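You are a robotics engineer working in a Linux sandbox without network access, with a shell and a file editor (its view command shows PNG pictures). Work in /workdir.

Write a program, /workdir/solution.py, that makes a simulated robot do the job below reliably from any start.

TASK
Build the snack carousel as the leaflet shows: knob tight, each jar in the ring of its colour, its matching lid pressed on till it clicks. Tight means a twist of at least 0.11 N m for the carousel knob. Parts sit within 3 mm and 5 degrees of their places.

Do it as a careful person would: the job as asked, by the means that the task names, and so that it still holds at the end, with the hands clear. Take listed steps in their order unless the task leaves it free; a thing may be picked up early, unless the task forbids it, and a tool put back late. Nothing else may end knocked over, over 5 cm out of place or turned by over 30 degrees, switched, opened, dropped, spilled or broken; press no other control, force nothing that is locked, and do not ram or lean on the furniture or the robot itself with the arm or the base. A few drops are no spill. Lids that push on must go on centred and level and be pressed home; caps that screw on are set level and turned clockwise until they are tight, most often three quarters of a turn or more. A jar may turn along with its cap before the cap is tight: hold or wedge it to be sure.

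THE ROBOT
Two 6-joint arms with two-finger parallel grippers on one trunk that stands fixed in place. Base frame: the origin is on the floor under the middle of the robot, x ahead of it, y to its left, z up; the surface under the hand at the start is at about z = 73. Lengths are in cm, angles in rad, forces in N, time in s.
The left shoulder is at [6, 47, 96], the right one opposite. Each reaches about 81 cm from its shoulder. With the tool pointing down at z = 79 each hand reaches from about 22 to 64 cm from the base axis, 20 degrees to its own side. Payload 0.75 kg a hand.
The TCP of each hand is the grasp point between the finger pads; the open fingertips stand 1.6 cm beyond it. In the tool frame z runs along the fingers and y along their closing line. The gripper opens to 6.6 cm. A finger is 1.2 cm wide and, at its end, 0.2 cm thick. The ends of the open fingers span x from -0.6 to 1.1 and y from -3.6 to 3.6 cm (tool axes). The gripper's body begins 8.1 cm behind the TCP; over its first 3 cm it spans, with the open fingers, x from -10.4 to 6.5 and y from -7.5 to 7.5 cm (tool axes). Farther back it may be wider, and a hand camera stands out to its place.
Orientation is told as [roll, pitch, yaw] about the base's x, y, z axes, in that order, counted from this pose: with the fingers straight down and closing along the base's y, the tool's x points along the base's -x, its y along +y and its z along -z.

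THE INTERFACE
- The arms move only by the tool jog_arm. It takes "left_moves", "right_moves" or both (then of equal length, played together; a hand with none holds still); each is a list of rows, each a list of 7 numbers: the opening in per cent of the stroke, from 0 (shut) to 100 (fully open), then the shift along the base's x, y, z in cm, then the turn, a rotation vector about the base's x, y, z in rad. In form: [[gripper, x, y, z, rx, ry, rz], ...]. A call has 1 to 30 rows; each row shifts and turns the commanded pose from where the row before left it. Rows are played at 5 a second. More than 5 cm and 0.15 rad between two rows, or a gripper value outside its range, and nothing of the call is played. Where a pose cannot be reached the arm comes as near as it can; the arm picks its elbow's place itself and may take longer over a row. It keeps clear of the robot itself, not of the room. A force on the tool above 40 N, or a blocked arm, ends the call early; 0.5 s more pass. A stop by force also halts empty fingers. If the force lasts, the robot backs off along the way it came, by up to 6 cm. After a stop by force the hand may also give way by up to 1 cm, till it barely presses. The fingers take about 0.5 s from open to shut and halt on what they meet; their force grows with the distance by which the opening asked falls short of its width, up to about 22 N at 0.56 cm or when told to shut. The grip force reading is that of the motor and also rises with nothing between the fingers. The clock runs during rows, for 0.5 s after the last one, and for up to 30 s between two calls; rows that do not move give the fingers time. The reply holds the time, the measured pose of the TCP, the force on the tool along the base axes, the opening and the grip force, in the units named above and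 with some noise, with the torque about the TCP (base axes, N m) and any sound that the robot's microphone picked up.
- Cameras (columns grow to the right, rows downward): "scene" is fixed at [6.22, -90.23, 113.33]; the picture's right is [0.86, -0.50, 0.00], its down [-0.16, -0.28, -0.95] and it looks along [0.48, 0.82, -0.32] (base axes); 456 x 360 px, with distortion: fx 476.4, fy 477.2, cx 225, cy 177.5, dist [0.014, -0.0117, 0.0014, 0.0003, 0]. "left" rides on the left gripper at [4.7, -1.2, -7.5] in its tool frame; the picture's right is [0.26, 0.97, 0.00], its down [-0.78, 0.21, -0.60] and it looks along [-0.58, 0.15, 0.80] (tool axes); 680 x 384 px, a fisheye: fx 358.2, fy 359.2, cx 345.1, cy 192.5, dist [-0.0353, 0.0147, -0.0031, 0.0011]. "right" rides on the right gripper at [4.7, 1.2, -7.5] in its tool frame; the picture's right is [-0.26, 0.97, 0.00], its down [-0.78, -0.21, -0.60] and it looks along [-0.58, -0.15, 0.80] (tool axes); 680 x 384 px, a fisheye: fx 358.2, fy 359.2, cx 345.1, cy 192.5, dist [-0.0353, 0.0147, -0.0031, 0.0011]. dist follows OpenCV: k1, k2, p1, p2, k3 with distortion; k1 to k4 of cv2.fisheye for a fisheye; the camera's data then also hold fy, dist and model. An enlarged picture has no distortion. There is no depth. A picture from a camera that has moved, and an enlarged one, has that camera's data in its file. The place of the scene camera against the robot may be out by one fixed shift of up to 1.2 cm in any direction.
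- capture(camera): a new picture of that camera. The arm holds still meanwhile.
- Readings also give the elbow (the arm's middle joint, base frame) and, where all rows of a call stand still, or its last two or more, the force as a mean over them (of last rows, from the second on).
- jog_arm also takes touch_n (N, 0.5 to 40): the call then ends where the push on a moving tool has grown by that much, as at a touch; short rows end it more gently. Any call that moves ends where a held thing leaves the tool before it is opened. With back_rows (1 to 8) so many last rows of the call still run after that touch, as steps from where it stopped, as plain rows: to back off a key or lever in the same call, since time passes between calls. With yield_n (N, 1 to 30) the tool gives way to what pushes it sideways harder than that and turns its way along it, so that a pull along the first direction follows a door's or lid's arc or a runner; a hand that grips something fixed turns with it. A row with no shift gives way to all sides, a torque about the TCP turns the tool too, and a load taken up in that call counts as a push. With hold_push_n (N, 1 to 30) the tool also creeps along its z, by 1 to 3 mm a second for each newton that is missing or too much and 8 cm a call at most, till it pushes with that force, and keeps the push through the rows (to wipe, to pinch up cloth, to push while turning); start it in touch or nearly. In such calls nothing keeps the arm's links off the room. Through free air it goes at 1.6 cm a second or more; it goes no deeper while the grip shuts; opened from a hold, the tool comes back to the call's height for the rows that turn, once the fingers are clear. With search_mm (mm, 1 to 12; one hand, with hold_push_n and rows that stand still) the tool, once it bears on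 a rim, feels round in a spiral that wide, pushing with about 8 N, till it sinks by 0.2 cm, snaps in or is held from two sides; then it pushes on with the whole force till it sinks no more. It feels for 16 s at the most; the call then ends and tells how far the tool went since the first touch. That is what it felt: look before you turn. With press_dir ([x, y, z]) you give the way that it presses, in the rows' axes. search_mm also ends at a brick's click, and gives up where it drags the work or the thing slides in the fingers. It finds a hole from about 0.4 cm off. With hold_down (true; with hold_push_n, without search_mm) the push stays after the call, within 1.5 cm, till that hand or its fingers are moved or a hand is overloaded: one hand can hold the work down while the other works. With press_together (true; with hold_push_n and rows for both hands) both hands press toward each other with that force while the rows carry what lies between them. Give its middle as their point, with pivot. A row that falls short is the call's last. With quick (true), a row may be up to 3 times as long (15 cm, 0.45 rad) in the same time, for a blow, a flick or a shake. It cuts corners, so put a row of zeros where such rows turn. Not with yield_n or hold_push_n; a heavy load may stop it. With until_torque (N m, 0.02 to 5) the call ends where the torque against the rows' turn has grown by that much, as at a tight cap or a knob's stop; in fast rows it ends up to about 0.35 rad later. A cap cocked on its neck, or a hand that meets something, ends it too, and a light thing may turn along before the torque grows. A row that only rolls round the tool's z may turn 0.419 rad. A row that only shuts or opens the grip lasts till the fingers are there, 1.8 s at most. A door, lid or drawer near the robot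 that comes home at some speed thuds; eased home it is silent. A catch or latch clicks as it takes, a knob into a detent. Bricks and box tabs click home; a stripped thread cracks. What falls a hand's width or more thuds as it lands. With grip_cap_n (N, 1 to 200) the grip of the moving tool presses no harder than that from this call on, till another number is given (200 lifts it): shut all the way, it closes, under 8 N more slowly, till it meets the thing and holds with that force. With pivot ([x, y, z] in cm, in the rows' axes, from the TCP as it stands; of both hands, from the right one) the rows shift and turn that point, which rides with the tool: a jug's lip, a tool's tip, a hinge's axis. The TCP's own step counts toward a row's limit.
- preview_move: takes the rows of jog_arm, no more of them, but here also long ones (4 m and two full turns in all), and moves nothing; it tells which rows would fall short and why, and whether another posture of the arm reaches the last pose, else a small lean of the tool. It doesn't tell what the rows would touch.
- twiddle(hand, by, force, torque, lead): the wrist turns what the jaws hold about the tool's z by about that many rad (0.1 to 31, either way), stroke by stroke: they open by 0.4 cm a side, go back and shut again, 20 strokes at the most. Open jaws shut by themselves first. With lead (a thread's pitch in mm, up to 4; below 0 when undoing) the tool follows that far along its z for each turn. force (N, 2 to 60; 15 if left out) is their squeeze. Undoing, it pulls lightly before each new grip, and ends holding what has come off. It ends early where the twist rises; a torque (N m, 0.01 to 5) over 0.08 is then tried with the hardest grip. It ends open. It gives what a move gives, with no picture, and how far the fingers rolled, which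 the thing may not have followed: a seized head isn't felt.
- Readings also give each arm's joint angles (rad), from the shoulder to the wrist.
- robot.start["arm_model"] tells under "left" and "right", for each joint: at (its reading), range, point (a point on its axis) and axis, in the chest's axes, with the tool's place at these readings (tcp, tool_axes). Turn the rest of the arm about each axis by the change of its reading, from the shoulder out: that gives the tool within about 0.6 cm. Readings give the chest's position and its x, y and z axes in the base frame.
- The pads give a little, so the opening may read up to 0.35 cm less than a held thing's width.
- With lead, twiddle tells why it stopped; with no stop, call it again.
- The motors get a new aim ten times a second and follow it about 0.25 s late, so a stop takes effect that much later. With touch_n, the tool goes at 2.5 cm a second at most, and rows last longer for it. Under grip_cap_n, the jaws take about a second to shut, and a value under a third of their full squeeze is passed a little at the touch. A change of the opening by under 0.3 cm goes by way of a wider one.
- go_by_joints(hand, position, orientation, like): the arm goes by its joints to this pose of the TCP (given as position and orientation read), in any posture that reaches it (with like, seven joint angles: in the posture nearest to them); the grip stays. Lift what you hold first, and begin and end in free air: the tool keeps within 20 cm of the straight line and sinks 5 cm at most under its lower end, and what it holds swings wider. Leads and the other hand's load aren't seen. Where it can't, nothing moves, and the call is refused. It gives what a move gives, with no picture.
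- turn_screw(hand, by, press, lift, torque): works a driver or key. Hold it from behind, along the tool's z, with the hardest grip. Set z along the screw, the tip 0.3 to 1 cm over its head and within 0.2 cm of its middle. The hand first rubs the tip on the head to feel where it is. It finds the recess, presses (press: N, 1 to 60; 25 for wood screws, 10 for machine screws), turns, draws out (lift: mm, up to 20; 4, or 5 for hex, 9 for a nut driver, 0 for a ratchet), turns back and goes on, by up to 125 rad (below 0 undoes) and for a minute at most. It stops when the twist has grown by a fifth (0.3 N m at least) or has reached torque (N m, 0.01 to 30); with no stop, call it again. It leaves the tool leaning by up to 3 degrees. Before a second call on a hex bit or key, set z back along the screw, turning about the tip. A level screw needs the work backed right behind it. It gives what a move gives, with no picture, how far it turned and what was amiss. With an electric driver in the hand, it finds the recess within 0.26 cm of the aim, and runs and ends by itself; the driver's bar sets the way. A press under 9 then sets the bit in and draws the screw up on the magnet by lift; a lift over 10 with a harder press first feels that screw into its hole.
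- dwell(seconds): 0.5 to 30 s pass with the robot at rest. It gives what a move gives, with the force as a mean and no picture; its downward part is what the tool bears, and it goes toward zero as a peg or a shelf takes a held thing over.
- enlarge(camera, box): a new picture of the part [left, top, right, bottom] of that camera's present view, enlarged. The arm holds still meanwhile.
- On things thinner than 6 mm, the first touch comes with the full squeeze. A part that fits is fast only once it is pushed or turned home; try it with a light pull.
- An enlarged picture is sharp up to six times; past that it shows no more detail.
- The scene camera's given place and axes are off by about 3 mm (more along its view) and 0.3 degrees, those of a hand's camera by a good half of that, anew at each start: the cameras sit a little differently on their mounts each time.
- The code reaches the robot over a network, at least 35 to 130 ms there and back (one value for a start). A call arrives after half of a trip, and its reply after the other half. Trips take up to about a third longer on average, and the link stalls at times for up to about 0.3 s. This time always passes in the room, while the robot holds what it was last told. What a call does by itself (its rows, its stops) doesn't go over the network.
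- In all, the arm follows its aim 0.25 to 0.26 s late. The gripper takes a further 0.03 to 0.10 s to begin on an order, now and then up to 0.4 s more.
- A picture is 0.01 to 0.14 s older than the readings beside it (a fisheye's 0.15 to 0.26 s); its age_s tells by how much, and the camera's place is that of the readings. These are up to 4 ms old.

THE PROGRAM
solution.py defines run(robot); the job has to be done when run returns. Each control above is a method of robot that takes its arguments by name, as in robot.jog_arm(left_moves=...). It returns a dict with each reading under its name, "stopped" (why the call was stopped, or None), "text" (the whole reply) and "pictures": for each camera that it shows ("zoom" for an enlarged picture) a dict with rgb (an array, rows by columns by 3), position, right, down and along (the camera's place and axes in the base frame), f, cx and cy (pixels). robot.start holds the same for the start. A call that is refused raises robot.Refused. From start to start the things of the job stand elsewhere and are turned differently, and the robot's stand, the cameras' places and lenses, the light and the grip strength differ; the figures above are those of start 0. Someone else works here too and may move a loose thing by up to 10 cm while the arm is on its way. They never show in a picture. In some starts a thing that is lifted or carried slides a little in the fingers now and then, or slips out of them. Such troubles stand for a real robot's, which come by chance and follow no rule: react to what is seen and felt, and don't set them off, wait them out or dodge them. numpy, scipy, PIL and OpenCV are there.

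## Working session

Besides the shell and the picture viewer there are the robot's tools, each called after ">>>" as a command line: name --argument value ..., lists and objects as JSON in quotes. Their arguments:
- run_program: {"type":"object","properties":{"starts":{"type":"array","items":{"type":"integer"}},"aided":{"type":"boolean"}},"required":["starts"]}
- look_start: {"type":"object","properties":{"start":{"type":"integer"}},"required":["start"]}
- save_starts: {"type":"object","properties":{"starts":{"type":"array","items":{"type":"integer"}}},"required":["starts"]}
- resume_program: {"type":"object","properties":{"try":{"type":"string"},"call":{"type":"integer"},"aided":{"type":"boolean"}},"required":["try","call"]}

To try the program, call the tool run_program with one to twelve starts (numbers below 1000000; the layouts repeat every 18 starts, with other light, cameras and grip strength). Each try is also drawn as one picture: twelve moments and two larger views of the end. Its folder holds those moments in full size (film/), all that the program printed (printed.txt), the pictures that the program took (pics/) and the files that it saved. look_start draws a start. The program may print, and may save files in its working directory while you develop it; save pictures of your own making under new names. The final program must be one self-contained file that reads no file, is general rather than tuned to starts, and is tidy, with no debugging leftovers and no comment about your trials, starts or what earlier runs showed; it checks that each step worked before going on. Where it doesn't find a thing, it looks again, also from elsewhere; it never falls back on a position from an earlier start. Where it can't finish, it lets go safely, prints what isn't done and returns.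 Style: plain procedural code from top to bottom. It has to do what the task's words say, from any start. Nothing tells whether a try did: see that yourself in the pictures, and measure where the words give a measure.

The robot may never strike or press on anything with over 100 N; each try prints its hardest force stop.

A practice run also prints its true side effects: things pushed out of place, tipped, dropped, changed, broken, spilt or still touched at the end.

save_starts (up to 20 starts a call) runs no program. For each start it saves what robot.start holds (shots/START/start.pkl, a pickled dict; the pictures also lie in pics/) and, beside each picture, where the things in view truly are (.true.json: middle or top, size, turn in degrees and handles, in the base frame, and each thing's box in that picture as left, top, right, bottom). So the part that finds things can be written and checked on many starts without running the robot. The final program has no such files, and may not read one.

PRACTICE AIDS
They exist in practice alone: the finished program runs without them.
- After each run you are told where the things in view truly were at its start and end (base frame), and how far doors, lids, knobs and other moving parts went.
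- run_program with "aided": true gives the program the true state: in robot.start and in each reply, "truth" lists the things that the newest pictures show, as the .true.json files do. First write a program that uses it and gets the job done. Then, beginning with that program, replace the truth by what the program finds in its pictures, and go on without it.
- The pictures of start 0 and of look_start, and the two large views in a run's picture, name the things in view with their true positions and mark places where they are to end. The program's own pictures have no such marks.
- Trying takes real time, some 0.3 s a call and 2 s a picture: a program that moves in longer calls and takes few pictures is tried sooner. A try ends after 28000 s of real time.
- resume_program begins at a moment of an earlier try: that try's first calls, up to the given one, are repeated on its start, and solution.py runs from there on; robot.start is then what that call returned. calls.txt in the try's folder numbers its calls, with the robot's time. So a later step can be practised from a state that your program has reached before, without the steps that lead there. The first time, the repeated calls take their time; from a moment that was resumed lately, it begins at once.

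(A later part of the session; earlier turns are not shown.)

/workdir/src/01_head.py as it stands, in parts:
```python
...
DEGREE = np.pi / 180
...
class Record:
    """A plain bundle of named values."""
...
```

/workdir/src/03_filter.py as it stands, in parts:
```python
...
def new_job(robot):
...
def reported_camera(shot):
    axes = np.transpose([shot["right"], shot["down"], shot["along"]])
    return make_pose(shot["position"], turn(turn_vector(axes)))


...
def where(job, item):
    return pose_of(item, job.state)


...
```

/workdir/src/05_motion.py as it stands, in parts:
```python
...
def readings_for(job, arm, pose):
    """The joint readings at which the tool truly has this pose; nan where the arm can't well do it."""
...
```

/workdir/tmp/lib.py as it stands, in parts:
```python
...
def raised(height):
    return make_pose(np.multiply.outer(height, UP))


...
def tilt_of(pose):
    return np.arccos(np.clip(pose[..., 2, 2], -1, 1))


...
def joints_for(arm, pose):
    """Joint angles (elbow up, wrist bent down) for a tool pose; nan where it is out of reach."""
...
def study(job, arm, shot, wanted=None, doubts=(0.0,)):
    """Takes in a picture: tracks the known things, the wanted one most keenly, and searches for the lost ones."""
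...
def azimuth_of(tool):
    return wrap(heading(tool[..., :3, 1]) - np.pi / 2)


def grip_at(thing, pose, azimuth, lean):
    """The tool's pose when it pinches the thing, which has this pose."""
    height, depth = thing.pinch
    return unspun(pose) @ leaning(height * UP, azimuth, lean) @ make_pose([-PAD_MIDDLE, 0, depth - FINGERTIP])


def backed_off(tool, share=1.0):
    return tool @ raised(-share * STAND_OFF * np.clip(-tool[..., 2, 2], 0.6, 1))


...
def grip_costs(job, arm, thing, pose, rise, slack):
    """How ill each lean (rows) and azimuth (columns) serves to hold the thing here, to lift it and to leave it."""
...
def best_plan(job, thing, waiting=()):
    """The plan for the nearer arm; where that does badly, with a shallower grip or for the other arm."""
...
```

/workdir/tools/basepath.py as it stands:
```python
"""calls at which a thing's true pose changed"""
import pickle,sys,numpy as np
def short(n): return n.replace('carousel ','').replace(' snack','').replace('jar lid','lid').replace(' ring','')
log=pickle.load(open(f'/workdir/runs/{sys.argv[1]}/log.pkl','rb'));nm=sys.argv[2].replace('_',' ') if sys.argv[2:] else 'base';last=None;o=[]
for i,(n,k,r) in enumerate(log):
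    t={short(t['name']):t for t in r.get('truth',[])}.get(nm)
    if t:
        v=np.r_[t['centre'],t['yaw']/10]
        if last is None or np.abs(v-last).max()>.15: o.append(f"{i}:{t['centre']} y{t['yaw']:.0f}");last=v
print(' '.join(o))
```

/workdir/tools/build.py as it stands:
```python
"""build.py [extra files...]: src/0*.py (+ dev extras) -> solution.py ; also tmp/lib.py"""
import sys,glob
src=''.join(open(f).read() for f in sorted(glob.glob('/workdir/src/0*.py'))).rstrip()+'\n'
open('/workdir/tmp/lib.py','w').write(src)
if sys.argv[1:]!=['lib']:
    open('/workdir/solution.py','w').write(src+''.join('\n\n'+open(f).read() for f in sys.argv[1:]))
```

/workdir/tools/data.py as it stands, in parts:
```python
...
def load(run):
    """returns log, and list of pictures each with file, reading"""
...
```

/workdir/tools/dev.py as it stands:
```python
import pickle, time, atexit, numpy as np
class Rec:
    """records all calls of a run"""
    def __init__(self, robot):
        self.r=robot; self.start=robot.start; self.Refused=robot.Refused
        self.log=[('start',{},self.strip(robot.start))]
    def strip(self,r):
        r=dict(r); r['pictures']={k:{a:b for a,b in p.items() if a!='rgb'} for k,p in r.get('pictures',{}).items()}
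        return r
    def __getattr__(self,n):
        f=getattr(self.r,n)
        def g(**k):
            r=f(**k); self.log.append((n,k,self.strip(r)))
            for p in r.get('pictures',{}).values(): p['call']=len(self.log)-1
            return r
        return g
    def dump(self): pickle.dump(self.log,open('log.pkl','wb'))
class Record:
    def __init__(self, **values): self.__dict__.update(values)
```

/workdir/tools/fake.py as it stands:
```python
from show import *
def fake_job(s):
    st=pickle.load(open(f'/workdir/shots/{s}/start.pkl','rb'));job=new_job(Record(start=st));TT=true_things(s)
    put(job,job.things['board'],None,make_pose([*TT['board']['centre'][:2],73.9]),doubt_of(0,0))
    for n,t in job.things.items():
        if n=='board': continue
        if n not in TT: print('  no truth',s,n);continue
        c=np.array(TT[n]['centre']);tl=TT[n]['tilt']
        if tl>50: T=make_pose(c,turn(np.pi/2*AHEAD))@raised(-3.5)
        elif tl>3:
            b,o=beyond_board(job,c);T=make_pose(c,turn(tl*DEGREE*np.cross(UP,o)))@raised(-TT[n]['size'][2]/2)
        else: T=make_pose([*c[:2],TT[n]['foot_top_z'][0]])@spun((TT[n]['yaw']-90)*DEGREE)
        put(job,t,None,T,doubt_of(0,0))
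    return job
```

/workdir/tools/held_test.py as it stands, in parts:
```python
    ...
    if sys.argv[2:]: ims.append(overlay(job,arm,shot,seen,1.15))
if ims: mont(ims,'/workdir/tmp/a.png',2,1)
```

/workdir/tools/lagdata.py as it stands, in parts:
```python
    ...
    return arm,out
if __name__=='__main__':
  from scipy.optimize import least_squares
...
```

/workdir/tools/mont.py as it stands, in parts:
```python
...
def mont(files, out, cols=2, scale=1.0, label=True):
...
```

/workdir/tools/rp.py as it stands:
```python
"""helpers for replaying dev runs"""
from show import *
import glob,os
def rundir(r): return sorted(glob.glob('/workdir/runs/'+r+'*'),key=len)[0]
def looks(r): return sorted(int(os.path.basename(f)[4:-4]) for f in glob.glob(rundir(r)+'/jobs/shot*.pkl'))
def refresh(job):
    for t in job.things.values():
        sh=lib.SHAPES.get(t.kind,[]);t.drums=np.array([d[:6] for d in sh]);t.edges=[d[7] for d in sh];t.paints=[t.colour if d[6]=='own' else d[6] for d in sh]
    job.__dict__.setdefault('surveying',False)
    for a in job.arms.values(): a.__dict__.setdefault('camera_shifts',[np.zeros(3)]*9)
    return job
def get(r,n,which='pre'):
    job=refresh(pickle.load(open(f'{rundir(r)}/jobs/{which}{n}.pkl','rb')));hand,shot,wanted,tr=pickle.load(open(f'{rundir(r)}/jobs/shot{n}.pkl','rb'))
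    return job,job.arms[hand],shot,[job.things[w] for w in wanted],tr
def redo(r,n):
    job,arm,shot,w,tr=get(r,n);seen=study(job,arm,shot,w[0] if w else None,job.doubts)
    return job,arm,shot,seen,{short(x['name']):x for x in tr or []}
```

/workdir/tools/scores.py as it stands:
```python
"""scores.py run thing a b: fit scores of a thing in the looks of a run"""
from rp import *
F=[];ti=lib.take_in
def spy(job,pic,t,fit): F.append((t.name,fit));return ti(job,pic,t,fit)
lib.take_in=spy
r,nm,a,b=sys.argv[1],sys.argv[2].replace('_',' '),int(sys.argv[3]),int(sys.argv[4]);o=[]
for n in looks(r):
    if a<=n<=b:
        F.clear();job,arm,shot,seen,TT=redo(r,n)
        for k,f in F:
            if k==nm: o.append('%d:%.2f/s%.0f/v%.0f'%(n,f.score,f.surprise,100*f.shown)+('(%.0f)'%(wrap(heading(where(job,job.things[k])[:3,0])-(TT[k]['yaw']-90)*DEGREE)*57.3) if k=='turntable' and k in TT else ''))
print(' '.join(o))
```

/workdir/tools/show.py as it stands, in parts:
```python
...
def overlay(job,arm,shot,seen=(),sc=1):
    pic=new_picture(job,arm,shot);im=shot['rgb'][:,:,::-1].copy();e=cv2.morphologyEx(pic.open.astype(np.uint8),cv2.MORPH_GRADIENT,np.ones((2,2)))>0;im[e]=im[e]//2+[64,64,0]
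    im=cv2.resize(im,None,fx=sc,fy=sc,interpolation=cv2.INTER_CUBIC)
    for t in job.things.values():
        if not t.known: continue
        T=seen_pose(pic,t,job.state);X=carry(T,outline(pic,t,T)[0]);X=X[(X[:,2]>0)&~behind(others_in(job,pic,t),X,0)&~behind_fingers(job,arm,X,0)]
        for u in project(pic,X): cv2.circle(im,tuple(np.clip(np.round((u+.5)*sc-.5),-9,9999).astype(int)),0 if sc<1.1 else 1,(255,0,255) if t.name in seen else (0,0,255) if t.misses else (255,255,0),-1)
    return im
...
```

>>> run_program --starts '[4,8,14,17]' --aided true

```text
start 4: the program ran to its end; ended at 1251 s after 664 calls; force stops 0; side effects: none; picture: runs/023_start4/film.png
truly, at the start (base frame, cm): carousel base middle [52.0, 5.0, 81.0], turned -90.0 degrees; bearing ring middle [33.9, 25.2, 74.3], turned -47.0 degrees; carousel turntable middle [53.0, 29.5, 75.8], turned -65.0 degrees; carousel column middle [31.9, 9.4, 76.9], turned -76.0 degrees; red snack jar middle [59.6, -21.0, 77.4], turned -93.0 degrees; yellow snack jar middle [36.4, -19.2, 77.4], turned -177.0 degrees; green snack jar middle [60.1, -12.5, 77.4], turned -101.0 degrees; blue snack jar middle [51.3, -39.6, 76.5], turned -65.0 degrees; purple snack jar middle [55.8, -29.8, 77.4], turned -9.0 degrees; carousel knob middle [32.9, 37.1, 75.5], turned -69.0 degrees; red jar lid middle [33.9, 2.8, 75.2], turned -74.0 degrees; yellow jar lid middle [64.9, -29.5, 75.2], turned -127.0 degrees; green jar lid middle [36.3, -34.1, 75.0], turned -29.0 degrees; blue jar lid middle [46.0, -11.6, 75.2], turned 151.0 degrees; purple jar lid middle [35.7, -6.4, 75.2], turned 96.0 degrees; carousel board middle [48.5, 5.0, 73.4], turned -90.0 degrees
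truly, at the end (base frame, cm): carousel base middle [52.1, 4.9, 81.0], turned -91.0 degrees; carousel turntable middle [52.1, 4.9, 78.7], turned 177.0 degrees; carousel column middle [52.1, 4.9, 83.6], turned -147.0 degrees; red snack jar middle [52.6, 11.9, 80.5], turned 144.0 degrees; yellow snack jar middle [45.6, 7.5, 80.6], turned 72.0 degrees; green snack jar middle [47.6, -0.4, 80.8], turned -121.0 degrees; blue snack jar middle [55.9, -1.0, 80.9], turned 13.0 degrees; purple snack jar middle [58.8, 6.7, 80.7], turned 107.0 degrees; carousel knob middle [52.1, 4.9, 88.4], turned -139.0 degrees; red jar lid middle [52.5, 12.0, 84.4], turned 127.0 degrees; yellow jar lid middle [45.6, 7.6, 84.4], turned 76.0 degrees; green jar lid middle [47.6, -0.3, 84.6], turned 98.0 degrees; blue jar lid middle [55.8, -0.9, 84.8], turned -131.0 degrees; purple jar lid middle [58.8, 6.8, 84.6], turned 152.0 degrees
bring_over @553 right 50.0
  look 555 r reli bo tu puli yeja puja kn | miss []
  look 557 r reli bo tu puli yeja puja kn | miss []
< bring_over misfit [0.05 1.46 0.14] lag 0.00 snap err [-0.05  0.01 -0.04] tilt 2
  look 564 r reli bo tu puli yeja grja puja co kn | miss []
< ease_down misfit [0.04 0.06 0.3 ] lag -0.09  err [-0.02 -0.01 -0.04] tilt 2
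< press_on misfit [ 0.11 -0.28  0.4 ] lag -0.42 snap err [ 0.1  -0.1  -0.28] tilt 2
  look 573 r bo tu reli puli yeja grja puja co kn | miss []
< check_seated misfit [ 0.02 -0.03  0.52] lag 0.01 snap err [0.01 0.09 0.07] tilt 2
> advance @573 
> take @573 right yellow lid [50. 35.]
  look 576 r bo yeli | miss []
  look 578 r yeli | miss []
  look 580 r yeli | miss []
> advance @583 
> bring_over @583 right 40.0
  look 585 r yeli bo blli grja co kn | miss []
  look 587 r yeli bo blli grja co kn | miss []
< bring_over misfit [0.09 1.3  0.22] lag -0.00 snap err [ 0.01 -0.   -0.  ] tilt 1
  look 594 r yeli bo tu blli grja co | miss []
< ease_down misfit [0.08 0.05 0.32] lag -0.12  err [-0.01 -0.04  0.05] tilt 2
< press_on misfit [ 0.28 -0.32  0.12] lag -0.49 snap err [-0.08 -0.2  -0.21] tilt 2
  look 604 r bo yeli blli grja co kn | miss []
< check_seated misfit [ 0.04 -0.02  0.22] lag 0.02 snap err [-0.01 -0.06 -0.02] tilt 2
> advance @604 
> turn_turntable @604 right -147.0
  look 606 r bo tu reja | miss []
> view_carousel @608 right
  look 611 r bo tu reli yeli blli puli reja yeja grja blja co kn | miss []
  look 613 r bo tu yeja | miss []
> view_carousel @615 right
  look 618 r bo tu reli yeli blli puli yeja grja blja puja co kn | miss []
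  look 620 r bo ba tu grja | miss []
> view_carousel @623 right
  look 626 r bo tu reli yeli blli puli reja grja blja co kn | miss []
> take @626 right green lid [-80.  20.]
  look 629 r bo grli | miss []
  look 631 r bo grli | miss []
> advance @637 
> bring_over @637 right 50.0
  look 640 r grli bo tu yeli blli puli yeja blja kn | miss []
  look 642 r grli bo tu yeli blli puli yeja blja kn | miss []
< bring_over misfit [0.28 1.75 0.39] lag 0.03 snap err [-0.06 -0.01  0.05] tilt 1
  look 654 r grli bo tu yeli puli yeja blja puja co kn | miss []
< ease_down misfit [0.08 0.14 1.  ] lag -0.05  err [0.01 0.06 0.03] tilt 3
< press_on misfit [ 0.23 -0.2   1.69] lag -0.39 snap err [-0.12  0.15 -0.11] tilt 1
  look 663 r bo tu yeli grli blli puli yeja blja puja co kn | miss []
< check_seated misfit [ 0.04 -0.01  0.1 ] lag 0.02 snap err [-0.12  0.01  0.09] tilt 2
The carousel is built.

start 8: the program ran to its end; ended at 1346 s after 678 calls; force stops 0; side effects: none; picture: runs/023_start8/film.png
truly, at the start (base frame, cm): carousel base middle [47.6, 2.8, 81.0], turned 93.0 degrees; bearing ring middle [28.1, -0.8, 74.3], turned -134.0 degrees; carousel turntable middle [45.6, 30.2, 75.8], turned -86.0 degrees; carousel column middle [28.8, 41.6, 76.0], turned -68.0 degrees; red snack jar middle [75.8, -33.1, 76.5], turned -160.0 degrees; yellow snack jar middle [41.2, -17.7, 77.4], turned -130.0 degrees; green snack jar middle [56.0, -16.5, 77.4], turned -92.0 degrees; blue snack jar middle [34.1, -46.6, 76.5], turned 36.0 degrees; purple snack jar middle [53.3, -43.7, 76.5], turned 20.0 degrees; carousel knob middle [29.6, 29.0, 75.5], turned 115.0 degrees; red jar lid middle [31.0, -31.8, 75.2], turned -15.0 degrees; yellow jar lid middle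 [30.4, -23.1, 75.2], turned 163.0 degrees; green jar lid middle [41.7, -26.6, 75.2], turned -86.0 degrees; blue jar lid middle [66.6, -27.8, 74.3], turned -22.0 degrees; purple jar lid middle [25.2, -10.8, 75.0], turned -87.0 degrees; carousel board middle [43.5, 0.0, 73.4], turned -90.0 degrees
truly, at the end (base frame, cm): carousel base middle [47.7, 2.7, 81.0], turned 93.0 degrees; carousel turntable middle [47.7, 2.7, 78.6], turned 66.0 degrees; carousel column middle [47.7, 2.7, 83.6], turned 109.0 degrees; yellow snack jar middle [52.4, 7.8, 80.9], turned 13.0 degrees; green snack jar middle [44.2, 8.8, 80.9], turned -138.0 degrees; blue snack jar middle [40.8, 1.3, 80.6], turned 132.0 degrees; purple snack jar middle [47.1, -4.3, 80.5], turned 146.0 degrees; carousel knob middle [47.7, 2.7, 88.4], turned -135.0 degrees; red jar lid middle [54.1, -0.3, 84.5], turned -128.0 degrees; yellow jar lid middle [52.4, 7.7, 84.7], turned 9.0 degrees; green jar lid middle [44.2, 8.7, 84.7], turned 178.0 degrees; blue jar lid middle [40.8, 1.1, 84.5], turned -115.0 degrees; purple jar lid middle [47.1, -4.4, 84.3], turned 163.0 degrees
yeli reja yeja grja blja puja co kn | miss []
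> take @575 right green lid [30.  5.]
  look 577 r bo grli | miss []
  look 579 r bo grli | miss []
> advance @584 
> bring_over @584 right 50.0
  look 586 r grli bo tu yeli blli yeja grja puja co kn | miss []
  look 588 r grli bo tu yeli blli yeja grja puja kn | miss []
< bring_over misfit [0.08 1.36 0.05] lag 0.03 snap err [-0.03 -0.04  0.06] tilt 1
  look 596 r grli bo tu yeja grja puja co kn | miss []
< ease_down misfit [0.03 0.15 0.51] lag 0.06  err [-0.03 -0.   -0.05] tilt 1
< press_on misfit [ 0.2  -0.12  0.42] lag -0.21 snap err [-0.15 -0.1  -0.03] tilt 2
  look 606 r bo tu yeli grli blli yeja blja puja co kn | miss []
< check_seated misfit [ 0.04 -0.03  0.21] lag 0.02 snap err [-0.06 -0.04 -0.04] tilt 2
> advance @606 
> take @606 right blue lid [20. 20.]
  look 608 r blli | miss []
  look 610 r blli | miss []
> advance @613 
> bring_over @613 right 40.0
  look 615 r blli bo tu reli reja puja co kn | miss []
  look 617 r blli bo tu reli reja puja co kn | miss []
< bring_over misfit [0.03 1.29 0.15] lag -0.00 snap err [ 0.02 -0.01 -0.02] tilt 2
  look 623 r blli bo tu reli reja puja co | miss []
< ease_down misfit [0.05 0.06 0.03] lag -0.08  err [-0.06  0.   -0.04] tilt 2
< press_on misfit [ 0.15 -0.15  0.4 ] lag -0.29 snap err [-0.28 -0.08 -0.15] tilt 2
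  look 632 r bo tu reli blli reja puja co kn | miss []
< check_seated misfit [ 0.03 -0.05  0.57] lag -0.02 snap err [-0.11 -0.01 -0.05] tilt 2
> advance @632 
> turn_turntable @632 right -110.0
  look 634 r bo tu grja | miss []
> view_carousel @638 right
  look 641 r bo tu yeli grli blli reja grja blja co kn | miss []
  look 643 r bo ba tu blja | miss []
> view_carousel @647 right
  look 650 r bo tu reli grli blli reja blja puja co kn | miss []
> take @650 right purple lid [150.  10.]
  look 652 r bo tu puli | miss []
  look 654 r tu puli | miss []
> advance @657 
> bring_over @657 right 40.0
  look 660 r puli bo tu reli grli blli grja | miss []
  look 662 r puli bo tu reli grli blli grja | miss []
< bring_over misfit [0.06 1.69 0.08] lag 0.01 snap err [ 0.08  0.01 -0.01] tilt 1
  look 667 r puli bo tu reli grli blli grja | miss []
< ease_down misfit [0.09 0.11 0.32] lag -0.05  err [0.04 0.08 0.01] tilt 1
< press_on misfit [ 0.1  -0.14  0.47] lag -0.30 snap err [-0.03  0.04 -0.05] tilt 2
  look 677 r bo tu reli grli blli puli grja co | miss []
< check_seated misfit [ 0.02 -0.03  0.31] lag -0.01 snap err [-0.03  0.    0.07] tilt 2
The carousel is built.

start 14: the program ran to its end; ended at 1273 s after 638 calls; force stops 0; side effects: none; picture: runs/023_start14/film.png
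truly, at the start (base frame, cm): carousel base middle [52.0, 5.0, 81.0], turned -90.0 degrees; bearing ring middle [31.3, 21.7, 74.3], turned 136.0 degrees; carousel turntable middle [53.0, 29.5, 75.8], turned -65.0 degrees; carousel column middle [29.3, 34.5, 76.0], turned 142.0 degrees; red snack jar middle [62.2, -19.5, 77.4], turned 168.0 degrees; yellow snack jar middle [35.4, -14.8, 77.4], turned 134.0 degrees; green snack jar middle [61.0, -11.5, 77.4], turned -92.0 degrees; blue snack jar middle [51.9, -17.0, 77.4], turned 106.0 degrees; purple snack jar middle [63.5, -32.0, 77.4], turned -153.0 degrees; carousel knob middle [36.8, 50.2, 74.6], turned -144.0 degrees; red jar lid middle [41.2, -24.7, 75.2], turned -16.0 degrees; yellow jar lid middle [53.9, -39.1, 74.3], turned -167.0 degrees; green jar lid middle [31.9, -25.0, 75.2], turned -138.0 degrees; blue jar lid middle [38.5, -35.1, 74.9], turned 10.0 degrees; purple jar lid middle [31.6, 7.8, 75.2], turned 42.0 degrees; carousel board middle [48.5, 5.0, 73.4], turned -90.0 degrees
truly, at the end (base frame, cm): carousel base middle [52.0, 4.9, 81.0], turned -90.0 degrees; carousel turntable middle [52.1, 5.0, 78.6], turned -41.0 degrees; carousel column middle [52.0, 5.0, 83.6], turned 175.0 degrees; red snack jar middle [47.4, -0.2, 80.8], turned -178.0 degrees; yellow snack jar middle [55.6, -1.0, 80.9], turned -176.0 degrees; green snack jar middle [58.9, 6.5, 80.7], turned 35.0 degrees; blue snack jar middle [52.6, 12.0, 80.5], turned -24.0 degrees; purple snack jar middle [45.6, 7.9, 80.6], turned 173.0 degrees; carousel knob middle [52.0, 4.9, 88.4], turned -75.0 degrees; red jar lid middle [47.3, -0.1, 84.7], turned -47.0 degrees; yellow jar lid middle [55.5, -0.9, 84.8], turned -60.0 degrees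; green jar lid middle [58.8, 6.6, 84.6], turned -92.0 degrees; blue jar lid middle [52.6, 12.1, 84.4], turned 10.0 degrees; purple jar lid middle [45.6, 8.0, 84.4], turned -87.0 degrees
04 1.42 0.19] lag -0.01 snap err [-0.09 -0.02  0.01] tilt 2
  look 540 r puli bo tu grli grja | miss []
< ease_down misfit [0.02 0.13 0.76] lag -0.04  err [-0.06  0.01  0.03] tilt 2
< press_on misfit [ 0.38 -0.2   0.72] lag -0.36 snap err [-0.04 -0.15 -0.19] tilt 1
  look 550 r bo tu grli puli grja co | miss []
< check_seated misfit [ 0.01 -0.01  0.39] lag 0.02 snap err [-0.05 -0.04 -0.01] tilt 2
> advance @550 
> take @550 right blue lid [-60.  25.]
  look 552 r bo blli | miss []
  look 554 r bo blli | miss []
> advance @558 
> bring_over @558 right 50.0
  look 561 r blli bo tu yeli puli reja puja | miss []
  look 563 r blli bo tu yeli puli reja puja | miss []
< bring_over misfit [0.05 1.48 0.06] lag -0.02 snap err [ 0.02  0.06 -0.02] tilt 2
  look 569 r blli bo tu yeli puli puja | miss []
< ease_down misfit [0.11 0.1  0.05] lag -0.05  err [ 0.04  0.04 -0.  ] tilt 2
< press_on misfit [ 0.1  -0.15  0.58] lag -0.30 snap err [-0.05  0.07 -0.16] tilt 2
  look 579 r bo tu yeli blli puli reja yeja grja puja co kn | miss []
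< check_seated misfit [ 0.01 -0.03  0.12] lag 0.01 snap err [ 0.02 -0.03  0.07] tilt 2
> advance @579 
> turn_turntable @579 right -112.0
  look 581 r bo tu blja | miss []
> view_carousel @584 right
  look 587 r bo tu yeli grli blli puli yeja blja puja co kn | miss []
  look 589 r bo tu puja | miss []
> view_carousel @592 right
  look 595 r bo tu yeli grli blli puli reja puja co kn | miss []
  look 597 r bo ba tu reja | miss []
> view_carousel @599 right
  look 602 r bo tu yeli grli blli puli reja yeja blja co kn | miss []
  look 604 r bo ba tu reja | miss []
> view_carousel @607 right
  look 610 r bo tu yeli grli blli puli reja yeja blja co kn | miss []
> take @610 right red lid [80. 20.]
  look 612 r bo ba tu reli yeli blli puli reja yeja puja | miss []
  look 614 r bo ba tu reli reja yeja puja | miss []
> advance @617 
> bring_over @617 right 50.0
  look 619 r reli bo tu yeli grli puli yeja puja kn | miss []
  look 621 r reli bo tu grli puli yeja puja kn | miss []
< bring_over misfit [0.06 1.57 0.08] lag 0.01 snap err [ 0.01  0.03 -0.03] tilt 2
  look 627 r reli bo tu grli puli yeja puja co kn | miss []
< ease_down misfit [0.13 0.17 0.63] lag -0.03  err [-0.08  0.11 -0.03] tilt 2
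< press_on misfit [ 0.15 -0.22  1.11] lag -0.42 snap err [-0.06  0.18 -0.12] tilt 1
  look 637 r bo tu reli yeli grli puli yeja grja puja co kn | miss []
< check_seated misfit [ 0.03 -0.03  0.22] lag 0.02 snap err [ 0.    0.01 -0.03] tilt 2
The carousel is built.

start 17: the program ran to its end; ended at 1286 s after 664 calls; force stops 0; side effects: none; picture: runs/023_start17/film.png
truly, at the start (base frame, cm): carousel base middle [52.0, 5.0, 81.0], turned -90.0 degrees; bearing ring middle [30.6, 2.6, 74.1], turned 57.0 degrees; carousel turntable middle [53.0, 29.5, 75.8], turned -65.0 degrees; carousel column middle [29.3, 34.1, 76.0], turned 164.0 degrees; red snack jar middle [35.4, -14.6, 77.4], turned 167.0 degrees; yellow snack jar middle [52.3, -11.5, 77.4], turned -106.0 degrees; green snack jar middle [52.8, -20.0, 77.4], turned 171.0 degrees; blue snack jar middle [72.1, -24.4, 76.5], turned -116.0 degrees; purple snack jar middle [56.4, -41.6, 76.5], turned -53.0 degrees; carousel knob middle [32.0, 22.7, 75.5], turned 52.0 degrees; red jar lid middle [44.5, -21.8, 75.2], turned 98.0 degrees; yellow jar lid middle [43.4, -37.8, 74.3], turned 33.0 degrees; green jar lid middle [61.0, -18.8, 75.2], turned 11.0 degrees; blue jar lid middle [31.0, -23.0, 75.2], turned 76.0 degrees; purple jar lid middle [43.7, -11.5, 75.2], turned -90.0 degrees; carousel board middle [48.5, 5.0, 73.4], turned -90.0 degrees
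truly, at the end (base frame, cm): carousel base middle [52.1, 5.0, 81.0], turned -90.0 degrees; carousel turntable middle [52.1, 5.0, 78.6], turned 109.0 degrees; carousel column middle [52.1, 5.1, 83.6], turned -70.0 degrees; red snack jar middle [58.7, 7.3, 80.7], turned 5.0 degrees; yellow snack jar middle [52.0, 12.1, 80.5], turned 118.0 degrees; green snack jar middle [45.4, 7.2, 80.6], turned 128.0 degrees; blue snack jar middle [48.1, -0.7, 80.8], turned -27.0 degrees; purple snack jar middle [56.3, -0.4, 80.9], turned 105.0 degrees; carousel knob middle [52.1, 5.0, 88.4], turned 31.0 degrees; red jar lid middle [58.7, 7.5, 84.5], turned -53.0 degrees; yellow jar lid middle [51.9, 12.2, 84.3], turned 30.0 degrees; green jar lid middle [45.4, 7.3, 84.4], turned -75.0 degrees; blue jar lid middle [48.1, -0.6, 84.7], turned -45.0 degrees; purple jar lid middle [56.3, -0.3, 84.7], turned 109.0 degrees
63 r bo grli | miss []
> advance @566 
> bring_over @566 right 40.0
  look 568 r grli bo tu reli reja co | miss []
  look 570 r grli bo tu reli reja co | miss []
< bring_over misfit [0.02 1.25 0.07] lag -0.01 snap err [0.01 0.04 0.04] tilt 3
  look 576 r grli bo tu reli reja | miss []
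< ease_down misfit [0.1  0.12 0.63] lag -0.06  err [ 0.06 -0.01  0.02] tilt 2
< press_on misfit [ 0.13 -0.12  0.36] lag -0.30 snap err [-0.14  0.02 -0.12] tilt 1
  look 585 r bo tu reli grli reja co | miss []
< check_seated misfit [ 0.   -0.02  0.18] lag -0.02 snap err [-0.03  0.    0.08] tilt 2
> advance @585 
> take @585 right yellow lid [-50.  25.]
  look 587 r bo yeli | miss []
  look 589 r bo yeli | miss []
> advance @593 
> bring_over @593 right 50.0
  look 596 r yeli bo tu grli puli grja blja | miss []
  look 598 r yeli bo tu grli puli grja blja | miss []
< bring_over misfit [0.07 1.12 0.41] lag -0.02 snap err [ 0.01 -0.01  0.11] tilt 2
  look 605 r yeli bo tu grli puli grja | miss []
< ease_down misfit [0.1  0.12 0.27] lag -0.01  err [-0.08  0.08  0.01] tilt 2
< press_on misfit [ 0.11 -0.13  0.25] lag -0.25 snap err [-0.12  0.06 -0.13] tilt 1
  look 614 r bo tu yeli grli puli grja blja puja co | miss []
< check_seated misfit [ 0.05 -0.01  0.39] lag 0.02 snap err [-0.09  0.06  0.09] tilt 2
> advance @614 
> turn_turntable @614 right -109.0
  look 616 r bo tu yeja | miss []
> view_carousel @619 right
  look 622 r bo tu reli yeli grli puli yeja grja co kn | miss []
  look 624 r bo tu grja | miss []
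> view_carousel @626 right
  look 629 r bo tu reli yeli grli puli reja grja blja puja co kn | miss []
  look 631 r bo ba tu blja | miss []
> view_carousel @633 right
  look 636 r bo tu reli yeli grli puli yeja blja puja co kn | miss []
> take @636 right blue lid [170.  20.]
  look 638 r bo blli | miss []
  look 640 r bo blli | miss []
> advance @643 
> bring_over @643 right 50.0
  look 646 r blli bo tu reli grli puli grja puja kn | miss []
  look 648 r blli bo tu reli grli grja puja kn | miss []
< bring_over misfit [0.06 1.64 0.25] lag 0.02 snap err [ 0.02 -0.1  -0.06] tilt 2
  look 653 r blli bo tu reli grli reja grja puja co kn | miss []
< ease_down misfit [0.04 0.08 0.13] lag -0.08  err [ 0.04  0.02 -0.02] tilt 2
< press_on misfit [ 0.24 -0.24  0.89] lag -0.39 snap err [ 0.08 -0.18 -0.23] tilt 2
  look 663 r bo tu reli grli blli puli reja grja puja co kn | miss []
< check_seated misfit [ 0.03 -0.01  0.14] lag -0.01 snap err [-0.05 -0.02 -0.01] tilt 2
The carousel is built.
```

```bash
cd /workdir; cat > tools/summ.sh <<'E'
for d in /workdir/runs/$1*; do echo "== $(basename $d)"; grep -E "^(Setback|> take|> tighten|> set_aside|> recover|Giving|Not done|Trace)" $d/printed.txt | sed -e 's/^> //; s/take @//; s/ right / r /; s/ left / l /; s/\[ *\(-*[0-9]*\)\. *\([0-9]*\)\.\]/\1\/\2/' | tr '\n' ';'; echo; done
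E
sh tools/summ.sh 023; python3 - <<'E'
import re,glob,numpy as np
for p in ('022','023'):
    E=[];M=[]
    for f in glob.glob(f'/workdir/runs/{p}*/printed.txt'):
        for l in open(f):
            m=re.match(r'< bring_over misfit \[(.*?)\].*err \[(.*?)\]',l)
            if m: M.append(np.array(m[1].split(),float));E.append(np.array(m[2].split(),float))
    E=np.array(E);print(p,'vision err',np.percentile(np.hypot(E[:,0],E[:,1]),[50,90,100]).round(2),'aside',np.percentile(np.array(M)[:,0],[50,90,100]))
np.set_printoptions(precision=2,suppress=True)
A=np.vstack([np.load(f) for f in glob.glob('/workdir/runs/023*/moves.npy')]);A=A[A[:,2]==1];L=np.linalg.norm(A[:,3:6],axis=1)
for a,b in ((0,.3),(.3,1),(1,4),(4,15),(15,200)):
    m=(L>a)&(L<=b);e=A[m,9:12];print(a,b,m.sum(),'lat',np.percentile(np.hypot(e[:,0],e[:,1]),[50,90,100]),'z',np.percentile(e[:,2],[0,10,50,90,100]))
E
```

```text
== 023_start14
21 l bearing -160/25;54 l turntable -60/25;87 l column -120/25;113 l knob -70/20;tighten @131 l knob;295 r red jar 40/20;326 r purple jar 20/20;355 r blue jar 40/20;395 r green jar 30/30;415 r yellow jar 90/25;435 r yellow lid 50/25;465 r green lid 110/25;521 r purple lid 70/25;550 r blue lid -60/25;610 r red lid 80/20;
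== 023_start17
21 l bearing -130/25;54 l turntable 10/25;82 l column 60/25;109 l knob 20/25;tighten @131 l knob;305 r yellow jar 50/20;336 r green jar 20/20;380 r purple jar -30/20;Setback: the purple jar stands otherwise than planned.;recover @382;384 r blue jar 20/35;411 r purple jar -50/25;456 r red jar 0/20;477 r red lid -10/20;506 r purple lid 0/30;559 r green lid 20/25;585 r yellow lid -50/25;636 r blue lid 170/20;
== 023_start4
21 l bearing 40/25;50 l turntable -60/25;85 l column -100/25;115 l knob 70/25;tighten @137 l knob;309 r red jar 30/20;347 r green jar 30/25;368 r yellow jar 100/25;415 r purple jar 40/20;436 r blue jar 60/25;464 r blue lid 80/25;494 r purple lid 100/25;545 r red lid 60/20;573 r yellow lid 50/35;626 r green lid -80/20;
== 023_start8
21 l bearing -100/25;53 l turntable -70/25;88 l column -90/20;115 l knob -110/20;tighten @134 l knob;301 r yellow jar 40/10;339 r purple jar 0/10;391 r green jar 30/10;413 r blue jar -80/10;474 r red jar 10/40;503 r yellow lid -20/10;531 r red lid -50/10;575 r green lid 30/5;606 r blue lid 20/20;650 r purple lid 150/10;
022 vision err [0.13 0.26 0.41] aside [0.09  0.192 0.35 ]
023 vision err [0.08 0.14 0.21] aside [0.06 0.1  0.3 ]
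0 0.3 100 lat [0.09 0.17 0.31] z [-0.48 -0.18 -0.01  0.12  0.34]
0.3 1 133 lat [0.11 0.26 0.47] z [-0.66 -0.22 -0.04  0.1   0.55]
1 4 187 lat [0.11 0.21 0.36] z [-0.72 -0.17 -0.02  0.11  0.52]
4 15 153 lat [0.13 0.3  0.54] z [-0.54 -0.18  0.03  0.25  0.67]
15 200 178 lat [0.14 0.33 0.5 ] z [-0.53 -0.19 -0.01  0.17  0.62]
```

```bash
cd /workdir && python3 tools/build.py && cp solution.py tmp/solution_v1.py && python3 -m pyflakes solution.py 2>/dev/null; awk 'length>120' solution.py; wc solution.py
```

```text
    believe(job, lambda state: (nudge(thing.anchor, state[..., thing.slot]) @ raised(thing.pinch[0]))[..., 1:2, 3], 0.04)
 1688 10444 81634 solution.py
```

>>> run_program --starts '[9,11,15,16]'

```text
start 9: the program ran to its end; ended at 1193 s after 642 calls; force stops 0; side effects: none; picture: runs/024_start9/film.png
truly, at the start (base frame, cm): carousel base middle [48.9, 3.8, 81.0], turned 98.0 degrees; bearing ring middle [29.5, 13.3, 74.3], turned -114.0 degrees; carousel turntable middle [49.0, 29.3, 75.8], turned 3.0 degrees; carousel column middle [26.7, 27.0, 76.9], turned -39.0 degrees; red snack jar middle [66.9, -29.9, 76.5], turned -17.0 degrees; yellow snack jar middle [46.3, -14.0, 77.4], turned -162.0 degrees; green snack jar middle [55.7, -37.5, 77.4], turned 69.0 degrees; blue snack jar middle [42.5, -26.1, 77.4], turned -163.0 degrees; purple snack jar middle [54.3, -26.1, 77.4], turned -89.0 degrees; carousel knob middle [30.8, -0.9, 75.5], turned -171.0 degrees; red jar lid middle [29.5, -9.1, 75.2], turned -177.0 degrees; yellow jar lid middle [26.7, -20.0, 75.2], turned 88.0 degrees; green jar lid middle [33.5, -42.5, 74.3], turned 10.0 degrees; blue jar lid middle [29.7, -32.6, 75.2], turned -144.0 degrees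; purple jar lid middle [43.8, -38.9, 75.1], turned 131.0 degrees; carousel board middle [43.5, 0.0, 73.4], turned -90.0 degrees
truly, at the end (base frame, cm): carousel base middle [49.0, 3.9, 81.0], turned 99.0 degrees; carousel turntable middle [49.0, 3.9, 78.7], turned -105.0 degrees; carousel column middle [49.0, 3.9, 83.6], turned -106.0 degrees; red snack jar middle [42.3, 5.8, 80.7], turned -49.0 degrees; yellow snack jar middle [45.2, -1.9, 80.5], turned 174.0 degrees; green snack jar middle [53.4, -1.6, 80.6], turned -136.0 degrees; blue snack jar middle [55.6, 6.3, 80.8], turned -32.0 degrees; purple snack jar middle [48.7, 10.8, 80.9], turned 160.0 degrees; carousel knob middle [49.0, 3.9, 88.4], turned -91.0 degrees; red jar lid middle [42.3, 5.7, 84.5], turned 38.0 degrees; yellow jar lid middle [45.2, -2.0, 84.4], turned 29.0 degrees; green jar lid middle [53.4, -1.7, 84.4], turned 85.0 degrees; blue jar lid middle [55.6, 6.2, 84.7], turned -87.0 degrees; purple jar lid middle [48.6, 10.7, 84.8], turned 134.0 degrees
Setback: the blue lid has been moved.
The carousel is built.

start 11: the program ran to its end; ended at 1131 s after 589 calls; force stops 0; side effects: none; picture: runs/024_start11/film.png
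truly, at the start (base frame, cm): carousel base middle [47.0, 0.0, 81.0], turned -90.0 degrees; bearing ring middle [26.6, -1.4, 74.3], turned 20.0 degrees; carousel turntable middle [46.4, 27.3, 75.8], turned -176.0 degrees; carousel column middle [28.3, 36.3, 76.9], turned 12.0 degrees; red snack jar middle [30.3, -23.9, 77.4], turned -86.0 degrees; yellow snack jar middle [47.1, -18.6, 77.4], turned -146.0 degrees; green snack jar middle [56.0, -16.5, 77.4], turned -92.0 degrees; blue snack jar middle [54.9, -24.1, 77.4], turned 89.0 degrees; purple snack jar middle [60.2, -40.7, 76.9], turned 77.0 degrees; carousel knob middle [27.3, 27.3, 75.5], turned 97.0 degrees; red jar lid middle [29.1, -14.6, 75.2], turned -93.0 degrees; yellow jar lid middle [39.6, -29.4, 75.2], turned -76.0 degrees; green jar lid middle [33.0, -38.8, 75.1], turned -48.0 degrees; blue jar lid middle [46.9, -38.8, 75.1], turned 97.0 degrees; purple jar lid middle [38.7, -16.5, 75.2], turned -90.0 degrees; carousel board middle [43.5, 0.0, 73.4], turned -90.0 degrees
truly, at the end (base frame, cm): carousel base middle [47.2, 0.3, 81.0], turned -97.0 degrees; carousel turntable middle [47.2, 0.3, 78.6], turned 62.0 degrees; carousel column middle [47.2, 0.3, 83.6], turned -80.0 degrees; red snack jar middle [53.3, -2.9, 80.8], turned 21.0 degrees; yellow snack jar middle [52.2, 5.3, 80.5], turned 39.0 degrees; green snack jar middle [44.1, 6.7, 80.5], turned 135.0 degrees; blue snack jar middle [40.2, -0.8, 80.7], turned 106.0 degrees; purple snack jar middle [46.0, -6.5, 80.9], turned 146.0 degrees; carousel knob middle [47.2, 0.3, 88.4], turned -135.0 degrees; red jar lid middle [53.3, -2.7, 84.6], turned -16.0 degrees; yellow jar lid middle [52.2, 5.4, 84.4], turned -22.0 degrees; green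 jar lid middle [44.1, 6.8, 84.4], turned 84.0 degrees; blue jar lid middle [40.2, -0.6, 84.6], turned 167.0 degrees; purple jar lid middle [46.0, -6.4, 84.7], turned 0.0 degrees
Setback: the purple jar slipped out of the fingers.
The carousel is built.

start 15: the program ran to its end; ended at 277 s after 115 calls; force stops 0; side effects: none; picture: runs/024_start15/film.png
truly, at the start (base frame, cm): carousel base middle [47.0, 0.0, 81.0], turned -90.0 degrees; bearing ring middle [28.0, 39.5, 74.0], turned 138.0 degrees; carousel turntable middle [48.0, 24.5, 75.8], turned -65.0 degrees; carousel column middle [23.4, 30.1, 76.0], turned -177.0 degrees; red snack jar middle [51.2, -32.2, 77.4], turned 147.0 degrees; yellow snack jar middle [28.7, 7.8, 77.4], turned 38.0 degrees; green snack jar middle [72.2, -23.0, 76.5], turned -163.0 degrees; blue snack jar middle [39.1, -46.9, 76.5], turned 26.0 degrees; purple snack jar middle [51.2, -42.9, 76.5], turned -73.0 degrees; carousel knob middle [27.3, 19.5, 75.5], turned -174.0 degrees; red jar lid middle [30.1, -6.7, 75.2], turned 119.0 degrees; yellow jar lid middle [27.1, -30.0, 75.2], turned -88.0 degrees; green jar lid middle [48.1, -19.6, 75.2], turned -107.0 degrees; blue jar lid middle [68.5, -37.4, 74.3], turned 132.0 degrees; purple jar lid middle [35.3, -20.8, 75.2], turned 83.0 degrees; carousel board middle [43.5, 0.0, 73.4], turned -90.0 degrees
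truly, at the end (base frame, cm): carousel base middle [47.0, -0.1, 81.0], turned -90.0 degrees; carousel turntable middle [47.0, -0.1, 78.7], turned -45.0 degrees; carousel column middle [23.4, 30.1, 76.0], turned -177.0 degrees; red snack jar middle [51.2, -32.3, 77.4], turned 147.0 degrees; yellow snack jar middle [28.7, 7.8, 77.4], turned 38.0 degrees; green snack jar middle [72.2, -23.0, 76.5], turned -163.0 degrees; blue snack jar middle [39.1, -46.9, 76.5], turned 26.0 degrees; purple snack jar middle [51.2, -42.9, 76.5], turned -73.0 degrees; carousel knob middle [27.3, 19.5, 75.5], turned -174.0 degrees; red jar lid middle [30.1, -6.7, 75.2], turned 119.0 degrees; yellow jar lid middle [27.1, -30.0, 75.2], turned -88.0 degrees; green jar lid middle [48.1, -19.7, 75.2], turned -107.0 degrees; blue jar lid middle [68.5, -37.4, 74.3], turned 132.0 degrees; purple jar lid middle [35.3, -20.8, 75.2], turned 83.0 degrees
Setback: the left arm does not reach there.
Setback: the left arm does not reach there.
Setback: the left arm does not reach there.
Setback: the left arm does not reach there.
Setback: the left arm does not reach there.
Setback: the left arm does not reach there.
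Setback: the left arm does not reach there.
Giving up: the column could not be fitted.
Not done: column, knob, red jar, yellow jar, green jar, blue jar, purple jar, red lid, yellow lid, green lid, blue lid, purple lid.

start 16: the program ran to its end; ended at 1139 s after 602 calls; force stops 0; side effects: none; picture: runs/024_start16/film.png
truly, at the start (base frame, cm): carousel base middle [47.0, 0.0, 81.0], turned -90.0 degrees; bearing ring middle [28.1, 1.2, 74.3], turned 138.0 degrees; carousel turntable middle [48.0, 24.5, 75.8], turned -65.0 degrees; carousel column middle [31.8, 8.1, 76.9], turned 90.0 degrees; red snack jar middle [56.0, -25.2, 77.4], turned -120.0 degrees; yellow snack jar middle [69.1, -26.0, 76.5], turned 78.0 degrees; green snack jar middle [56.0, -16.5, 77.4], turned -92.0 degrees; blue snack jar middle [50.5, -35.1, 77.4], turned 104.0 degrees; purple snack jar middle [66.5, -34.6, 76.5], turned -103.0 degrees; carousel knob middle [29.1, 23.5, 75.5], turned -153.0 degrees; red jar lid middle [29.6, -11.2, 75.2], turned 56.0 degrees; yellow jar lid middle [54.4, -47.7, 74.3], turned 89.0 degrees; green jar lid middle [29.9, -40.8, 74.8], turned 138.0 degrees; blue jar lid middle [41.5, -35.7, 75.2], turned -98.0 degrees; purple jar lid middle [37.3, -20.5, 75.2], turned 5.0 degrees; carousel board middle [43.5, 0.0, 73.4], turned -90.0 degrees
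truly, at the end (base frame, cm): carousel base middle [47.2, -0.2, 81.0], turned -90.0 degrees; carousel turntable middle [47.2, -0.2, 78.6], turned -80.0 degrees; carousel column middle [47.2, -0.1, 83.6], turned 88.0 degrees; red snack jar middle [40.2, -1.3, 80.7], turned -103.0 degrees; yellow snack jar middle [46.2, -7.1, 80.9], turned 118.0 degrees; green snack jar middle [53.5, -3.1, 80.8], turned -24.0 degrees; purple snack jar middle [43.8, 6.0, 80.5], turned 177.0 degrees; carousel knob middle [47.2, -0.2, 88.4], turned 177.0 degrees; red jar lid middle [40.2, -1.2, 84.5], turned 57.0 degrees; yellow jar lid middle [46.2, -7.0, 84.7], turned -147.0 degrees; green jar lid middle [53.5, -3.0, 84.7], turned 21.0 degrees; blue jar lid middle [51.9, 5.0, 84.4], turned 145.0 degrees; purple jar lid middle [43.8, 6.2, 84.3], turned -106.0 degrees
Setback: the turntable is not where it should be.
The carousel is built.
```

```bash
cd /workdir; tail -n 36 runs/024_start15/calls.txt | cut -c1-150; ls runs/024_start15/pics | tail -5; cd tools; export OMP_NUM_THREADS=1; python3 - <<'E'
from fake import *
np.set_printoptions(precision=2,suppress=True,linewidth=200)
job=fake_job(15);arm=job.arms['left'];t=job.things['column'];print(arm.limits.T)
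p=best_plan(job,t);print(p.cost,np.array(p.way)/DEGREE)
T=grip_at(t,where(job,t),*p.way)
for P in (backed_off(T),backed_off(T,.45),T,raised(2.5)@T): print(readings_for(job,arm,P))
print(grip_costs(job,arm,t,where(job,t),3,1.4).min(1))
E
```

```text
80 180.2 s jog_arm
81 181.8 s jog_arm
82 183.4 s jog_arm
83 185.0 s jog_arm
84 186.2 s jog_arm
85 188.2 s jog_arm
86 188.3 s capture
87 195.8 s jog_arm
88 196.8 s jog_arm
89 196.8 s capture
90 202.9 s jog_arm
91 203.0 s capture
92 209.1 s jog_arm
93 209.2 s capture
94 215.0 s jog_arm
95 215.1 s capture
96 222.4 s jog_arm
97 222.5 s capture
98 228.0 s jog_arm
99 228.1 s capture
100 236.2 s jog_arm
101 236.3 s capture
102 241.7 s jog_arm
103 241.8 s capture
104 248.8 s jog_arm
105 248.9 s capture
106 254.9 s jog_arm
107 255.0 s capture
108 260.5 s jog_arm
109 260.6 s capture
110 266.1 s jog_arm
111 266.2 s capture
112 272.5 s jog_arm
113 272.6 s capture
114 277.3 s jog_arm
115 277.4 s capture
140_left.png
142_left.json
142_left.png
144_left.json
144_left.png
[[-3.05 -1.82  0.03 -3.05 -1.83 -3.05]
 [ 3.05  1.22  3.11  3.05  2.2   3.05]]
0.9712848059693154 [-140.   25.]
[ 0.37  0.12  2.38  0.48  0.92 -2.42]
[ 0.41  0.2   2.41  0.55  0.81 -2.47]
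[ 0.45  0.27  2.43  0.62  0.73 -2.52]
[ 0.45  0.18  2.43  0.56  0.81 -2.44]
[0.45 0.46 0.47 0.52 0.62 0.71 0.77 0.81 0.83 0.85 0.87 0.88 0.89 0.94 3.14]
```

```bash
cd /workdir/tools; export OMP_NUM_THREADS=1; python3 - <<'E'
from fake import *
import json,glob
np.set_printoptions(precision=2,suppress=True,linewidth=200)
job=fake_job(15);arm=job.arms['left']
fs=sorted(glob.glob('/workdir/runs/024_start15/pics/*left.json'))[-15:]
for f in fs:
    T=reported_camera(json.load(open(f)))@inv(arm.camera);print(f[-13:],T[:3,3],round(azimuth_of(T)/DEGREE),round(180-tilt_of(T)/DEGREE),joints_for(arm,T))
mont([cv2.imread(f[:-4]+'png') for f in fs[1:5]],'/workdir/tmp/a.png',2,.7)
E
```

```text
109_left.json [45.67  1.47 85.27] -52 25 [ 0.85  0.72  1.24  0.01  0.75 -0.06]
113_left.json [49.65 47.79 97.04] -57 9 [-0.08  0.23  1.58  0.14  1.24 -1.12]
115_left.json [27.96 42.   97.9 ] -67 6 [ 0.29 -0.37  2.22 -0.08  1.34 -0.85]
118_left.json [49.74 47.66 96.84] -57 9 [-0.07  0.24  1.58  0.13  1.24 -1.11]
120_left.json [27.98 41.9  97.88] -67 6 [ 0.3  -0.37  2.22 -0.09  1.34 -0.85]
123_left.json [49.65 47.65 96.69] -57 9 [-0.07  0.23  1.59  0.14  1.24 -1.11]
125_left.json [27.94 41.82 97.96] -67 6 [ 0.3  -0.37  2.22 -0.08  1.34 -0.85]
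128_left.json [49.75 47.64 96.67] -57 9 [-0.07  0.23  1.59  0.13  1.23 -1.11]
130_left.json [27.89 41.83 97.69] -67 6 [ 0.31 -0.37  2.23 -0.09  1.34 -0.84]
133_left.json [49.73 47.63 96.69] -57 9 [-0.07  0.23  1.59  0.14  1.23 -1.11]
135_left.json [27.92 41.89 97.81] -67 6 [ 0.3  -0.37  2.22 -0.09  1.34 -0.85]
137_left.json [49.69 47.64 96.81] -57 9 [-0.07  0.23  1.58  0.14  1.24 -1.11]
140_left.json [27.72 41.75 97.62] -67 6 [ 0.31 -0.38  2.24 -0.09  1.33 -0.84]
142_left.json [49.76 47.66 96.78] -58 9 [-0.07  0.24  1.58  0.14  1.24 -1.12]
144_left.json [27.92 41.85 97.58] -67 6 [ 0.3  -0.37  2.23 -0.08  1.33 -0.85]
```

View /workdir/tmp/a.png

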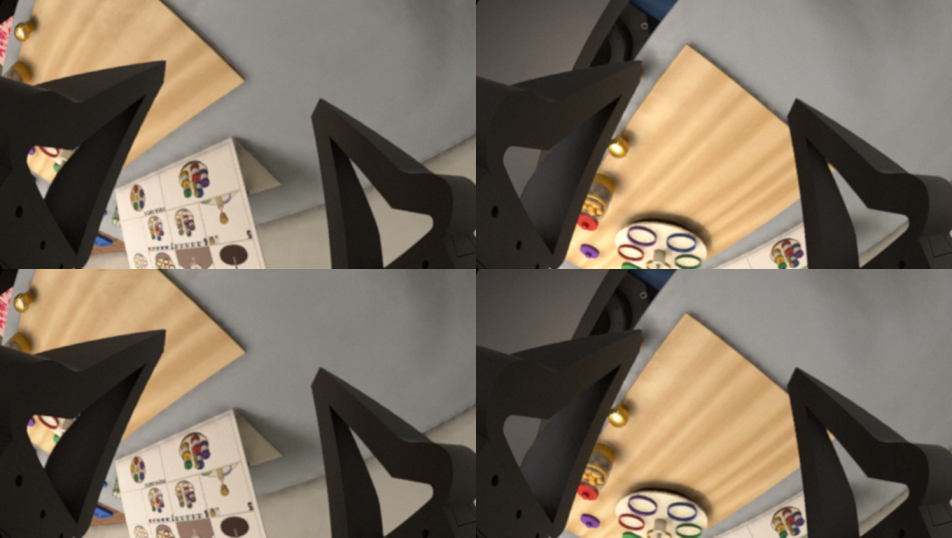

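```bash
cd /workdir/tools; export OMP_NUM_THREADS=1; cat > replay.py <<'E'
"""replay.py run n: replays the first n pictures of a run without harness (survey) -> tmp/a.png"""
from rp import *
import json
def shots(r):
    out=[]
    for f in sorted(glob.glob(rundir(r)+'/pics/*.json'),key=lambda f:int(os.path.basename(f).split('_')[0])):
        n,h=os.path.basename(f)[:-5].split('_')
        if h in('left','right'): s=json.load(open(f));s['rgb']=cv2.imread(f[:-4]+'png')[:,:,::-1];out.append((int(n),h,s))
    return out
def fresh(r):
    st=pickle.load(open('/workdir/shots/%d/start.pkl'%(int(r.split('start')[1])%18),'rb'));return new_job(Record(start=st))
def feed(job,h,s,opening=6.6,*a):
    arm=job.arms[h];arm.joints=joints_for(arm,reported_camera(s)@inv(arm.camera));arm.opening=opening
    return study(job,arm,s,*a)
if __name__=='__main__':
    r=sys.argv[1];job=fresh(r);job.surveying=True;ims=[]
    for n,h,s in [x for x in shots(r) if x[0]][:int(sys.argv[2])]:
        seen=feed(job,h,s);print(n,h,seen);ims.append(overlay(job,job.arms[h],s,seen,1))
    mont(ims[int(sys.argv[3]):],'/workdir/tmp/a.png',2,1)
E
python3 replay.py 024_start15 10 6
```

```text
4 right ['board']
6 right ['board', 'base', 'blue jar', 'yellow lid', 'purple lid', 'red lid', 'purple jar']
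9 right ['board', 'blue jar', 'purple jar', 'red jar', 'green jar']
11 right ['board', 'base', 'red jar', 'green jar', 'blue jar', 'purple jar', 'green lid', 'blue lid']
14 right ['base', 'green lid', 'blue lid', 'red jar', 'green jar', 'purple jar']
17 right ['red lid', 'yellow lid', 'blue lid', 'red jar', 'green jar', 'blue jar', 'purple jar']
19 left []
22 left ['board', 'red lid', 'purple lid', 'turntable', 'knob']
25 left ['board', 'base', 'turntable', 'turntable']
28 left ['board', 'base', 'turntable', 'blue lid', 'green jar', 'knob', 'bearing']
```

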